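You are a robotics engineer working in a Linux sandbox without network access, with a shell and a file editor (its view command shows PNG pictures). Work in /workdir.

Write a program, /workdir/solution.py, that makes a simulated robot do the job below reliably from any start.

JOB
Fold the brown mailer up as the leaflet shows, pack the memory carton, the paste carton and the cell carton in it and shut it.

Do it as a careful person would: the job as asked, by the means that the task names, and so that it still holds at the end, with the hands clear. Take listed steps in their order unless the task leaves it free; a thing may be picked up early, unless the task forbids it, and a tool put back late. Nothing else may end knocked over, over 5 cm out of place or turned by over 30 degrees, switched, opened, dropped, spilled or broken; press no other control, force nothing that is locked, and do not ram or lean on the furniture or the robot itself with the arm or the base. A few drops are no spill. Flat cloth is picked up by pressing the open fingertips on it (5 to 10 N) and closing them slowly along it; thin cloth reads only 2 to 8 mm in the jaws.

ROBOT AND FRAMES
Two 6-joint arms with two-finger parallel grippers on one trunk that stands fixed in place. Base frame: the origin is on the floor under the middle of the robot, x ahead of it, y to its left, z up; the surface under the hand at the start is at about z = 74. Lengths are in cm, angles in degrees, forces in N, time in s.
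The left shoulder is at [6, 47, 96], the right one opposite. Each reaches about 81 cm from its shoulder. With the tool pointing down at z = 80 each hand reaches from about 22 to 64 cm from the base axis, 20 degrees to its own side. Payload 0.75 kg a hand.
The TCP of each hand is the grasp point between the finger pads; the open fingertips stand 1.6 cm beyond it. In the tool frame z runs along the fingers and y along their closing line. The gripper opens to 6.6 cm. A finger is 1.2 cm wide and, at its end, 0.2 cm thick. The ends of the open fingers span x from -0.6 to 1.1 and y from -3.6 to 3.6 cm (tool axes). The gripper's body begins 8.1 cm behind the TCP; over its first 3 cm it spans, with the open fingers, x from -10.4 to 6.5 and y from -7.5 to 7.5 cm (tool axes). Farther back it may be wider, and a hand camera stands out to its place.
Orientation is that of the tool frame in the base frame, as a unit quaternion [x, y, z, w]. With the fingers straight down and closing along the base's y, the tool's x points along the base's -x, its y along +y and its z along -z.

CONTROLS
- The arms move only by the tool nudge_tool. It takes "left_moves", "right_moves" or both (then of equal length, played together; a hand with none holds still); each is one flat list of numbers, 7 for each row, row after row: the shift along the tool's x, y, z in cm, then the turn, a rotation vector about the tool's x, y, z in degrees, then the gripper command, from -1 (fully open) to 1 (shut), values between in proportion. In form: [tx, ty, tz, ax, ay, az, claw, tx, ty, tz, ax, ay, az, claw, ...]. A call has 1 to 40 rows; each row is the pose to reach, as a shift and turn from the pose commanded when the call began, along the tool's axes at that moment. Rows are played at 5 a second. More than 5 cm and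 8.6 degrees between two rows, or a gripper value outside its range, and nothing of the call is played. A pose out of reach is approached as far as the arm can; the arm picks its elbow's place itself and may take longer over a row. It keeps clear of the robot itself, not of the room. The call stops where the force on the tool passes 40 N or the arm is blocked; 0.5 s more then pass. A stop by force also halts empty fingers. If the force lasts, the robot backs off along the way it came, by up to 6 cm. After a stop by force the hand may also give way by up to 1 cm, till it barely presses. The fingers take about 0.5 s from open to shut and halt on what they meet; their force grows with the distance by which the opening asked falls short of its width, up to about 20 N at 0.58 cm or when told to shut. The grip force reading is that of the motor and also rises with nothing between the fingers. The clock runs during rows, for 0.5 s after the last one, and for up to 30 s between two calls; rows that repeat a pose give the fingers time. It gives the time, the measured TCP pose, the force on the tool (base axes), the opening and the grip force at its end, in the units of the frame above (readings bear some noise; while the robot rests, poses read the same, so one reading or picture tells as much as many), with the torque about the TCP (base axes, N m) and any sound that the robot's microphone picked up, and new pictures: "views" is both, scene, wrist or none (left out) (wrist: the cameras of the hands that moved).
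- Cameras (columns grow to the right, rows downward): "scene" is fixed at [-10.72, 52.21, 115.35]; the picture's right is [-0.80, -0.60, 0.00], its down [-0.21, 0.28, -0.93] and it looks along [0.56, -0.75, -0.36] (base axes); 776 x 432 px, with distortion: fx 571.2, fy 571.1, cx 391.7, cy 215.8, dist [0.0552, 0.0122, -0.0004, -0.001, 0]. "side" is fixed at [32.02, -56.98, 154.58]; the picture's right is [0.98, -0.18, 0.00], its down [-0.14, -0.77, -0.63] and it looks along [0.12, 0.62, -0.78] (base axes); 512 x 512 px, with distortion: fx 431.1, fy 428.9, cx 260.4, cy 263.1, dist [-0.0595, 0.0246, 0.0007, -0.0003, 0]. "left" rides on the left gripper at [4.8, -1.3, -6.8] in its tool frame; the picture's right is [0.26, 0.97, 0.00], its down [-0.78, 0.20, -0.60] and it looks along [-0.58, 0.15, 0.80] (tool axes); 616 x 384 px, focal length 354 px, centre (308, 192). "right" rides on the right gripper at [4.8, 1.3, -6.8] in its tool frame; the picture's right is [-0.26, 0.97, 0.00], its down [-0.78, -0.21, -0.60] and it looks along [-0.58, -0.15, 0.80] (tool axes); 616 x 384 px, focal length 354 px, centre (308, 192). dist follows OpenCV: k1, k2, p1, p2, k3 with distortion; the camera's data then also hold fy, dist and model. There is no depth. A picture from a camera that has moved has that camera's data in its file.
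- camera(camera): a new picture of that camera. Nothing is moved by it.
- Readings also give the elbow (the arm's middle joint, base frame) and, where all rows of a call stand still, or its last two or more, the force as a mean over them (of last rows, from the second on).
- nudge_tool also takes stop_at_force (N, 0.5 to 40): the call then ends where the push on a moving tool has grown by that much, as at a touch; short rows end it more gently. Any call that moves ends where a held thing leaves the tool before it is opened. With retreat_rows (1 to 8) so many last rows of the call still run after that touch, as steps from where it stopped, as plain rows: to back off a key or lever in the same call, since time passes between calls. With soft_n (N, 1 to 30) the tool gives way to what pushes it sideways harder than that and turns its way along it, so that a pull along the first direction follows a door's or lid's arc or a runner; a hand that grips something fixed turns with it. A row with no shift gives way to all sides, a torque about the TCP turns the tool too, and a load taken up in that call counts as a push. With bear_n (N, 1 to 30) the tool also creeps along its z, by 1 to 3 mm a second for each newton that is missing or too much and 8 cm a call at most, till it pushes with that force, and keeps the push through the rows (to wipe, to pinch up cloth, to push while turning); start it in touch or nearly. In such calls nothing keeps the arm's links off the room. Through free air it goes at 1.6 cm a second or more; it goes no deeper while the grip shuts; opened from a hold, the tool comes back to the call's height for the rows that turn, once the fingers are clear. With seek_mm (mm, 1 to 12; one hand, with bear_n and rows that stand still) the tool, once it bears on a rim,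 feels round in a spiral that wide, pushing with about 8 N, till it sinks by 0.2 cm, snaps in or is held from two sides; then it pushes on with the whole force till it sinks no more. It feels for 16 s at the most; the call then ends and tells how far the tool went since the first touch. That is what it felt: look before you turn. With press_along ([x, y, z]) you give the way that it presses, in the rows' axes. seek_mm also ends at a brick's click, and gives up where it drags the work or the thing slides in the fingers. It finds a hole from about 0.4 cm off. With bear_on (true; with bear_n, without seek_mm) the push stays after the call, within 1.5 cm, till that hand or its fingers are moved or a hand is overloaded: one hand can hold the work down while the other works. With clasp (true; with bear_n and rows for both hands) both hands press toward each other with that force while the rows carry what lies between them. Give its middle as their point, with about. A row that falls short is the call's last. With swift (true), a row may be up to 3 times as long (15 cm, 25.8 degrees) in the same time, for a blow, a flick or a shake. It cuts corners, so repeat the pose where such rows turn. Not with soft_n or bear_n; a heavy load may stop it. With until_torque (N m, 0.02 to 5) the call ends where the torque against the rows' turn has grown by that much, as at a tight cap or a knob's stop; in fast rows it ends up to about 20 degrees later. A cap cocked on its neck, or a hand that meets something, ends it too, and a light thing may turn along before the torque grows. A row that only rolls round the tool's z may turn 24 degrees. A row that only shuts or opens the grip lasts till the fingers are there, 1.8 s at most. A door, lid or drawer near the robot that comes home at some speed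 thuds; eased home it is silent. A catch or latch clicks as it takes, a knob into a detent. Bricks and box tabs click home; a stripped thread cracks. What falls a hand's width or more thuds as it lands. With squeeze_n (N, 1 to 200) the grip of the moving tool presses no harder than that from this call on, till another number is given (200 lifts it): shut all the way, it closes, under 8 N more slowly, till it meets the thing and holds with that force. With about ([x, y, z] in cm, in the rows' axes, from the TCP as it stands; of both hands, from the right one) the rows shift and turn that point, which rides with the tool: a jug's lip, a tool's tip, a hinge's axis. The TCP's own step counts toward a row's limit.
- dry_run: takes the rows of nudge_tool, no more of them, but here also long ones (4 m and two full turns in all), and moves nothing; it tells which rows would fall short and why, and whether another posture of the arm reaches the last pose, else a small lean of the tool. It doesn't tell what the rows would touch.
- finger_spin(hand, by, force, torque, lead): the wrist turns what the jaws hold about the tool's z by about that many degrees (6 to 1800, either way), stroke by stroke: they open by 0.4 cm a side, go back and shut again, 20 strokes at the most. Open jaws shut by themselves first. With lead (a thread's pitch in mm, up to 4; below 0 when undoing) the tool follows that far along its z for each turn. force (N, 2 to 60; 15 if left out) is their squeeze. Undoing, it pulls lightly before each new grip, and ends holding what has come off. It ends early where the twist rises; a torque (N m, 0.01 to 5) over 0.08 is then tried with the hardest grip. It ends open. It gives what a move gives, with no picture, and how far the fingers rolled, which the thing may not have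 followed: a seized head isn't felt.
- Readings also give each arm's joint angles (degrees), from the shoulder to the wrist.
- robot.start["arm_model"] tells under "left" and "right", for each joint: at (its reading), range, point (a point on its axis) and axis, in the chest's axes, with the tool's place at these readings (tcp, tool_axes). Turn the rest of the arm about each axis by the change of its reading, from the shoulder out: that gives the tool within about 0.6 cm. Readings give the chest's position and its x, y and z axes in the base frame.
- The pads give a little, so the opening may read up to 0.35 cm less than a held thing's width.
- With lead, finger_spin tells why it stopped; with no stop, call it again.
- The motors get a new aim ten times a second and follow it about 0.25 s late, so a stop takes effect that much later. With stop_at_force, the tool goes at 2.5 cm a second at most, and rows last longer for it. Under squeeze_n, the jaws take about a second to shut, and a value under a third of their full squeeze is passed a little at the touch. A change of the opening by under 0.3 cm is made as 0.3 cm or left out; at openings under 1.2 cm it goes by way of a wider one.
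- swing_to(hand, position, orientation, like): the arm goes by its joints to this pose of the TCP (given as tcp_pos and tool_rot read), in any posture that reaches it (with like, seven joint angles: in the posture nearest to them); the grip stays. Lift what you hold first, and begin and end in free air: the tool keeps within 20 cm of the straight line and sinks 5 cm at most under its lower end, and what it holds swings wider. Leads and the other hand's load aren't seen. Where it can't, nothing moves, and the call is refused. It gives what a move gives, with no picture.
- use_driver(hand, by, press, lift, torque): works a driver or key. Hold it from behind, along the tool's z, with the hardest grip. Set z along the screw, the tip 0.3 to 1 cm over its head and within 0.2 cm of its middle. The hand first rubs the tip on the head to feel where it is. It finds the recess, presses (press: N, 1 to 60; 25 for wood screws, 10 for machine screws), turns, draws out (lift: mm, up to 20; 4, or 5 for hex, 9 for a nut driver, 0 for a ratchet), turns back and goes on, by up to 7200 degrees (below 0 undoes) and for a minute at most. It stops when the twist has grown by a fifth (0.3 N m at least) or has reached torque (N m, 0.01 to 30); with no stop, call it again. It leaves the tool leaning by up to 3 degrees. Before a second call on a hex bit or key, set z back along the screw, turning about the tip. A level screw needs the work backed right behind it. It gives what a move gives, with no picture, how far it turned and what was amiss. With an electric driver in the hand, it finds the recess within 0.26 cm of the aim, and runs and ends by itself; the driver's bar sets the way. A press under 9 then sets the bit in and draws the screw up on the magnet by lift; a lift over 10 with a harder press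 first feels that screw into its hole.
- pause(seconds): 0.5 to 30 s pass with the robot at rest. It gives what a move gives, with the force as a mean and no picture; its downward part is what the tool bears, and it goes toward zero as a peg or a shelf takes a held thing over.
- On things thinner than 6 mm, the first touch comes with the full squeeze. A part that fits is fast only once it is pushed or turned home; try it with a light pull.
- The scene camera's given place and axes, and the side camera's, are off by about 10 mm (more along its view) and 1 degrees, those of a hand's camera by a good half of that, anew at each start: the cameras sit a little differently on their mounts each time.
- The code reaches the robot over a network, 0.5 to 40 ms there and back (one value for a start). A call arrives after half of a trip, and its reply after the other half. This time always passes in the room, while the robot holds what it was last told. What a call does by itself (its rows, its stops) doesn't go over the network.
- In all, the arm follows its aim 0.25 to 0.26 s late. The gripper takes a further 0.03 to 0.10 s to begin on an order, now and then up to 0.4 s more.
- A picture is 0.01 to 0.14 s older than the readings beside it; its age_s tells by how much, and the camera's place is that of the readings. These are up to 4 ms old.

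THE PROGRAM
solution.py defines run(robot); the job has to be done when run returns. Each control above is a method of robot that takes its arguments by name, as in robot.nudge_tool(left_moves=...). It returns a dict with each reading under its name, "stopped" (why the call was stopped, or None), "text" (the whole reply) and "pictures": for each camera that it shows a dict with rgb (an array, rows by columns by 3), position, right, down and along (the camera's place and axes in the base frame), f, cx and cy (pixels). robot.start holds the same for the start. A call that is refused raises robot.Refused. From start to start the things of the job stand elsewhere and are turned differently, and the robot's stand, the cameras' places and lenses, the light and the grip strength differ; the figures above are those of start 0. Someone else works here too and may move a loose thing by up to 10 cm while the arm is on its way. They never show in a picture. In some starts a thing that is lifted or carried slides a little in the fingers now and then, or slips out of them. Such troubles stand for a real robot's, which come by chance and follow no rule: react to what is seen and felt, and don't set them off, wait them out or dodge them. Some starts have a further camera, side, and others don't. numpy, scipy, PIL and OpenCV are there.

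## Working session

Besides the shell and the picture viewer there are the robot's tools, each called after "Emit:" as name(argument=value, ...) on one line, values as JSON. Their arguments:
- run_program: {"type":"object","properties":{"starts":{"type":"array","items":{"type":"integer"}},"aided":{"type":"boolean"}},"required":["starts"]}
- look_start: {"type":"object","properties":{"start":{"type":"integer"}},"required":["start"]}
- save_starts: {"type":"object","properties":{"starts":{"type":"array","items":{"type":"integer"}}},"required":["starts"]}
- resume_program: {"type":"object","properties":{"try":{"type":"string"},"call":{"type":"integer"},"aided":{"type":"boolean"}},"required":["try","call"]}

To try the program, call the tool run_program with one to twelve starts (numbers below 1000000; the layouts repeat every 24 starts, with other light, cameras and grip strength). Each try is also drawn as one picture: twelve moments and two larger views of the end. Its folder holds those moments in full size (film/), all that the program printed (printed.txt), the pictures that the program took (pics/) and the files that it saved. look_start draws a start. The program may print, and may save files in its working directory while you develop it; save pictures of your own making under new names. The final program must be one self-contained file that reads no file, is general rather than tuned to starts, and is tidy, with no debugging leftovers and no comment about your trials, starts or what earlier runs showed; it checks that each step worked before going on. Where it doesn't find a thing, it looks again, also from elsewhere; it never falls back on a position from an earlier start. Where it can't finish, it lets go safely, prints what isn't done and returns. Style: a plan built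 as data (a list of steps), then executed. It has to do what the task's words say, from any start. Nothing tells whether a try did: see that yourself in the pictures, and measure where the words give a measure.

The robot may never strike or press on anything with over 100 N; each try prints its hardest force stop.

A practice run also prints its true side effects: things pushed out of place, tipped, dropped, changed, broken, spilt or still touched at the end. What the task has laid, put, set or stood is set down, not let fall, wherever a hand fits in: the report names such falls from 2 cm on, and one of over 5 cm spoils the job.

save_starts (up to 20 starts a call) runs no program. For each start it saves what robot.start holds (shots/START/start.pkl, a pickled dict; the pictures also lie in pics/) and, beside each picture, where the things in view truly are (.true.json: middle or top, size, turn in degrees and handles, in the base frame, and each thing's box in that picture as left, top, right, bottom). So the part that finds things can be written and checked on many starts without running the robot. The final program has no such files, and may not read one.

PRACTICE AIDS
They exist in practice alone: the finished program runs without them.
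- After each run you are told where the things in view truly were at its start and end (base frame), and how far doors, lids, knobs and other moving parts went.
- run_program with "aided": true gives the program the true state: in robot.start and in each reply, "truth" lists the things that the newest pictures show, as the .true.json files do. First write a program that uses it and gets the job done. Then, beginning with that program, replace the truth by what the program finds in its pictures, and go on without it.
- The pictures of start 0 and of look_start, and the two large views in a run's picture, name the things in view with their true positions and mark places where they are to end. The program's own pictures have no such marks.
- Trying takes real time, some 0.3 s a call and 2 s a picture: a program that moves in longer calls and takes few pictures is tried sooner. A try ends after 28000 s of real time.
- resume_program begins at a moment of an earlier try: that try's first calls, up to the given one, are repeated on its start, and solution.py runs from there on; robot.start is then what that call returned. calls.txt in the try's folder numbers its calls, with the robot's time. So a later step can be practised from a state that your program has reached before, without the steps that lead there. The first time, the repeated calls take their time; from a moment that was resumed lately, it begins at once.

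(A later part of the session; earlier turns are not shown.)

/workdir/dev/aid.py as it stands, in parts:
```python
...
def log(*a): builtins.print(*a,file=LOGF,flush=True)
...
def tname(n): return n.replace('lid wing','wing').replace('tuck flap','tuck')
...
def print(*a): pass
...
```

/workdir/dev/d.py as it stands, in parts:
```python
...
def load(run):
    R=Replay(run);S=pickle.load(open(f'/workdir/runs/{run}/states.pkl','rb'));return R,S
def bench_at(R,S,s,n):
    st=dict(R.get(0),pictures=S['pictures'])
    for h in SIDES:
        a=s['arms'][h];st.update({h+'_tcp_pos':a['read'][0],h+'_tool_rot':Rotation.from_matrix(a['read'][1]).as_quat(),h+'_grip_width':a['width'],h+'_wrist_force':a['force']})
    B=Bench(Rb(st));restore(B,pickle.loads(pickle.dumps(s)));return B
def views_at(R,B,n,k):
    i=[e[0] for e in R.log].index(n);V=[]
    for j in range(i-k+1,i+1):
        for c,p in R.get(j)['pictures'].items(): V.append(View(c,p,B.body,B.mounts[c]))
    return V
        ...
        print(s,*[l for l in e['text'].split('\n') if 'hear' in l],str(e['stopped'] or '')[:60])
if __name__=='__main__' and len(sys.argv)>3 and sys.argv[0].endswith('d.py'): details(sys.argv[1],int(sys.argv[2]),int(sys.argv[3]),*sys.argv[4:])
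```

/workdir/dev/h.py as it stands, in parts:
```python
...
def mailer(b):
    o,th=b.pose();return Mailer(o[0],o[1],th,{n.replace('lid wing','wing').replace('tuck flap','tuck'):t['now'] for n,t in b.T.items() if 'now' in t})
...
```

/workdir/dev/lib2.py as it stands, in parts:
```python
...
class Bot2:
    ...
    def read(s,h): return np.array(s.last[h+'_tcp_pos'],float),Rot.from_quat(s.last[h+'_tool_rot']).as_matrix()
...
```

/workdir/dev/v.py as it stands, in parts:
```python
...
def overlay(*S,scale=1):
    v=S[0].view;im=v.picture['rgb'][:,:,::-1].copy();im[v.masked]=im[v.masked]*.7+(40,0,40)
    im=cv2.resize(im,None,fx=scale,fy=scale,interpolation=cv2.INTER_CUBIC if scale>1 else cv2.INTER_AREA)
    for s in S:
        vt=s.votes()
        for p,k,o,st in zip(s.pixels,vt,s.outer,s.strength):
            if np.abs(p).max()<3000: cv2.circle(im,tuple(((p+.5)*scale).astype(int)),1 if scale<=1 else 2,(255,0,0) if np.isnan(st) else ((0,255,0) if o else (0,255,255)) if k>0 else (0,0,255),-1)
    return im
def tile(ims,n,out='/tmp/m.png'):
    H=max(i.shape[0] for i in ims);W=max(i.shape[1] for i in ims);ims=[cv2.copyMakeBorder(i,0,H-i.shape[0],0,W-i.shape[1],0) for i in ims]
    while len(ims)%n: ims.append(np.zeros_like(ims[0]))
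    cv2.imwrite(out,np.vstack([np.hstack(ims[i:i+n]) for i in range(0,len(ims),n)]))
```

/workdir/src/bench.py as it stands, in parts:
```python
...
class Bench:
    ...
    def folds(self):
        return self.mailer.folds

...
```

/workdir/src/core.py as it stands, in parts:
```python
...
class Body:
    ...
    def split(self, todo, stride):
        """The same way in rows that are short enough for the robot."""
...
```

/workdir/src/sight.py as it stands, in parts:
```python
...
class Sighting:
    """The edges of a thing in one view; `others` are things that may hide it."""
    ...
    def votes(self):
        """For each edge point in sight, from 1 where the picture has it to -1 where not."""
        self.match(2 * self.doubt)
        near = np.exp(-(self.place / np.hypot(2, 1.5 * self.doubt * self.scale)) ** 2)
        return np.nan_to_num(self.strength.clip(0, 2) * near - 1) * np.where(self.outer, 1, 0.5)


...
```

```bash
cd /workdir; cat > dev/tv.py <<'E'
# track viewer / evaluator
exec(open('/workdir/dev/d.py').read().split("if __name__")[0])
_C={}
def case(run,n):
    if run not in _C: _C[run]=load(run)
    R,S=_C[run];t=[t for t in S['tracks'] if t['n']==n and 'creases' in t][0];B=bench_at(R,S,t['state'],n);V=views_at(R,B,n,t['k'])
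    i=[e[0] for e in R.log].index(n);tr={tname(k):v['now'] for k,v in R.log[i][4].items() if 'now' in v};sure=set(t['F'])
    nxt=[e for e in R.log[i+1:i+9] if e[1]=='camera']
    return B,V,t,tr,sure
E
cat > /tmp/c.py <<'E'
exec(open('/workdir/dev/tv.py').read())
ims=[]
for run,n,key in(('066_start20',170,'back wall'),('066_start9',196,'back wall'),('066_start7',312,'left front ear')):
    B,V,t,tr,sure=case(run,n);B.folds.update(t['outcomes'][0]);B.mailer.place[:]=t['place'];S=[Sighting(v,B.mailer,B.cartons.values()) for v in V]
    print(run,[v.picture['rgb'].shape[:2] for v in V])
    for a in range(0,121,6) if 'ear' in key else range(54,100,3):
        B.folds[key]=a;print(a,[round(s.votes().sum()) for s in S],end=' ')
    B.folds[key]=tr[key];print()
    ims+=[cv2.resize(overlay(s),(500,320)) for s in S]+[np.zeros((320,500,3),np.uint8)]*(4-len(S))
tile(ims,4)
E
python3 /tmp/c.py
```

```text
066_start20 [(432, 776), (384, 616), (384, 616), (512, 512)]
54 [48, -44, 0, 22] 57 [50, -37, 0, 41] 60 [53, -34, -1, 237] 63 [53, -31, -1, 157] 66 [53, -25, 0, 116] 69 [55, -19, 0, 108] 72 [58, 0, 0, 111] 75 [63, -1, 0, 110] 78 [71, 6, 1, 115] 81 [78, 16, 1, 115] 84 [74, 32, 1, 132] 87 [69, 36, 1, 143] 90 [67, 8, 1, 117] 93 [65, 4, 1, 90] 96 [63, 6, 1, 79] 99 [62, 6, 1, 74] 
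066_start9 [(432, 776), (384, 616), (384, 616), (512, 512)]
54 [-50, -27, -2, 29] 57 [-50, -25, -2, 35] 60 [-51, -23, -1, 51] 63 [-52, -20, -1, 123] 66 [-53, -12, -1, 226] 69 [-54, -8, 0, 144] 72 [-54, -6, 0, 129] 75 [-51, 0, 1, 123] 78 [-46, 5, 1, 123] 81 [-46, 11, 2, 124] 84 [-46, 19, 2, 124] 87 [18, 40, 2, 162] 90 [-33, 11, 3, 122] 93 [-45, 6, 3, 109] 96 [-52, 5, 3, 106] 99 [-69, 7, 5, 98] 
066_start7 [(432, 776), (384, 616), (384, 616), (512, 512)]
0 [88, 20, 88, 46] 6 [88, 20, 81, 46] 12 [88, 20, 78, 46] 18 [88, 20, 77, 46] 24 [88, 20, 74, 46] 30 [88, 20, 70, 46] 36 [88, 20, 68, 46] 42 [88, 20, 69, 46] 48 [88, 20, 70, 46] 54 [88, 20, 70, 46] 60 [88, 20, 70, 46] 66 [88, 20, 71, 46] 72 [88, 20, 70, 46] 78 [88, 20, 71, 46] 84 [88, 20, 70, 46] 90 [88, 20, 71, 46] 96 [88, 20, 73, 46] 102 [88, 20, 73, 46] 108 [88, 20, 71, 46] 114 [88, 20, 69, 46] 120 [88, 20, 68, 46] 
```

View /tmp/m.png

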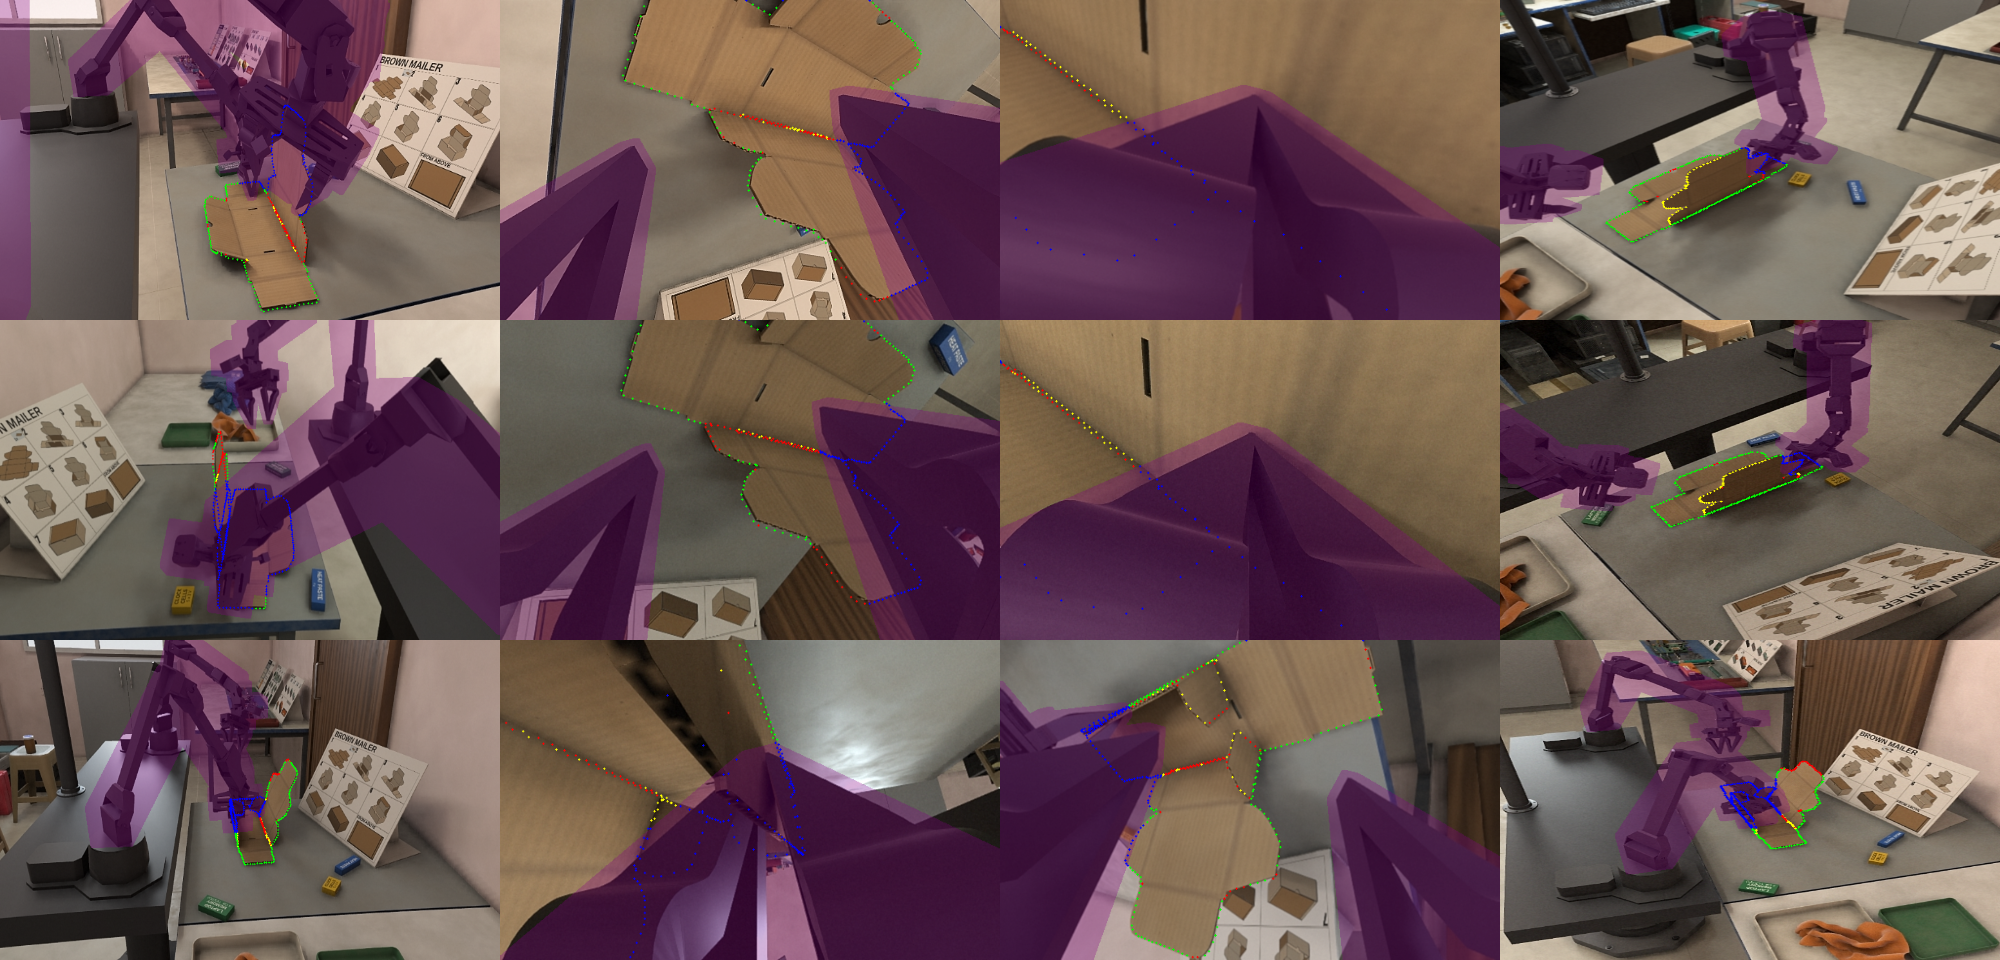

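```bash
cd /workdir && wc -l src/* dev/*
```

```text
   153 src/bench.py
   434 src/core.py
   367 src/fold.py
   172 src/layout.py
   158 src/model.py
   233 src/pack.py
   179 src/plan.py
   281 src/sight.py
    90 dev/aid.py
    34 dev/cal.py
    60 dev/clear.py
   389 dev/core_old.py
    28 dev/d.py
     5 dev/ed.py
    31 dev/exp_pinch.py
    29 dev/fake.py
    39 dev/fake2.py
    54 dev/finger.py
    56 dev/flat.py
    64 dev/h.py
    29 dev/keep.py
    17 dev/kin.py
     5 dev/lg.py
    22 dev/lg.sh
    37 dev/lib0.py
    91 dev/lib1.py
    80 dev/lib2.py
    25 dev/maps.py
    75 dev/model_old.py
    17 dev/mont.py
    10 dev/mounts.pkl
   357 dev/ops.py
    84 dev/ops_old.py
     5 dev/q.py
    18 dev/rec.py
    53 dev/sim.py
     9 dev/tv.py
    36 dev/v.py
     4 dev/x.sh
  3830 total
```

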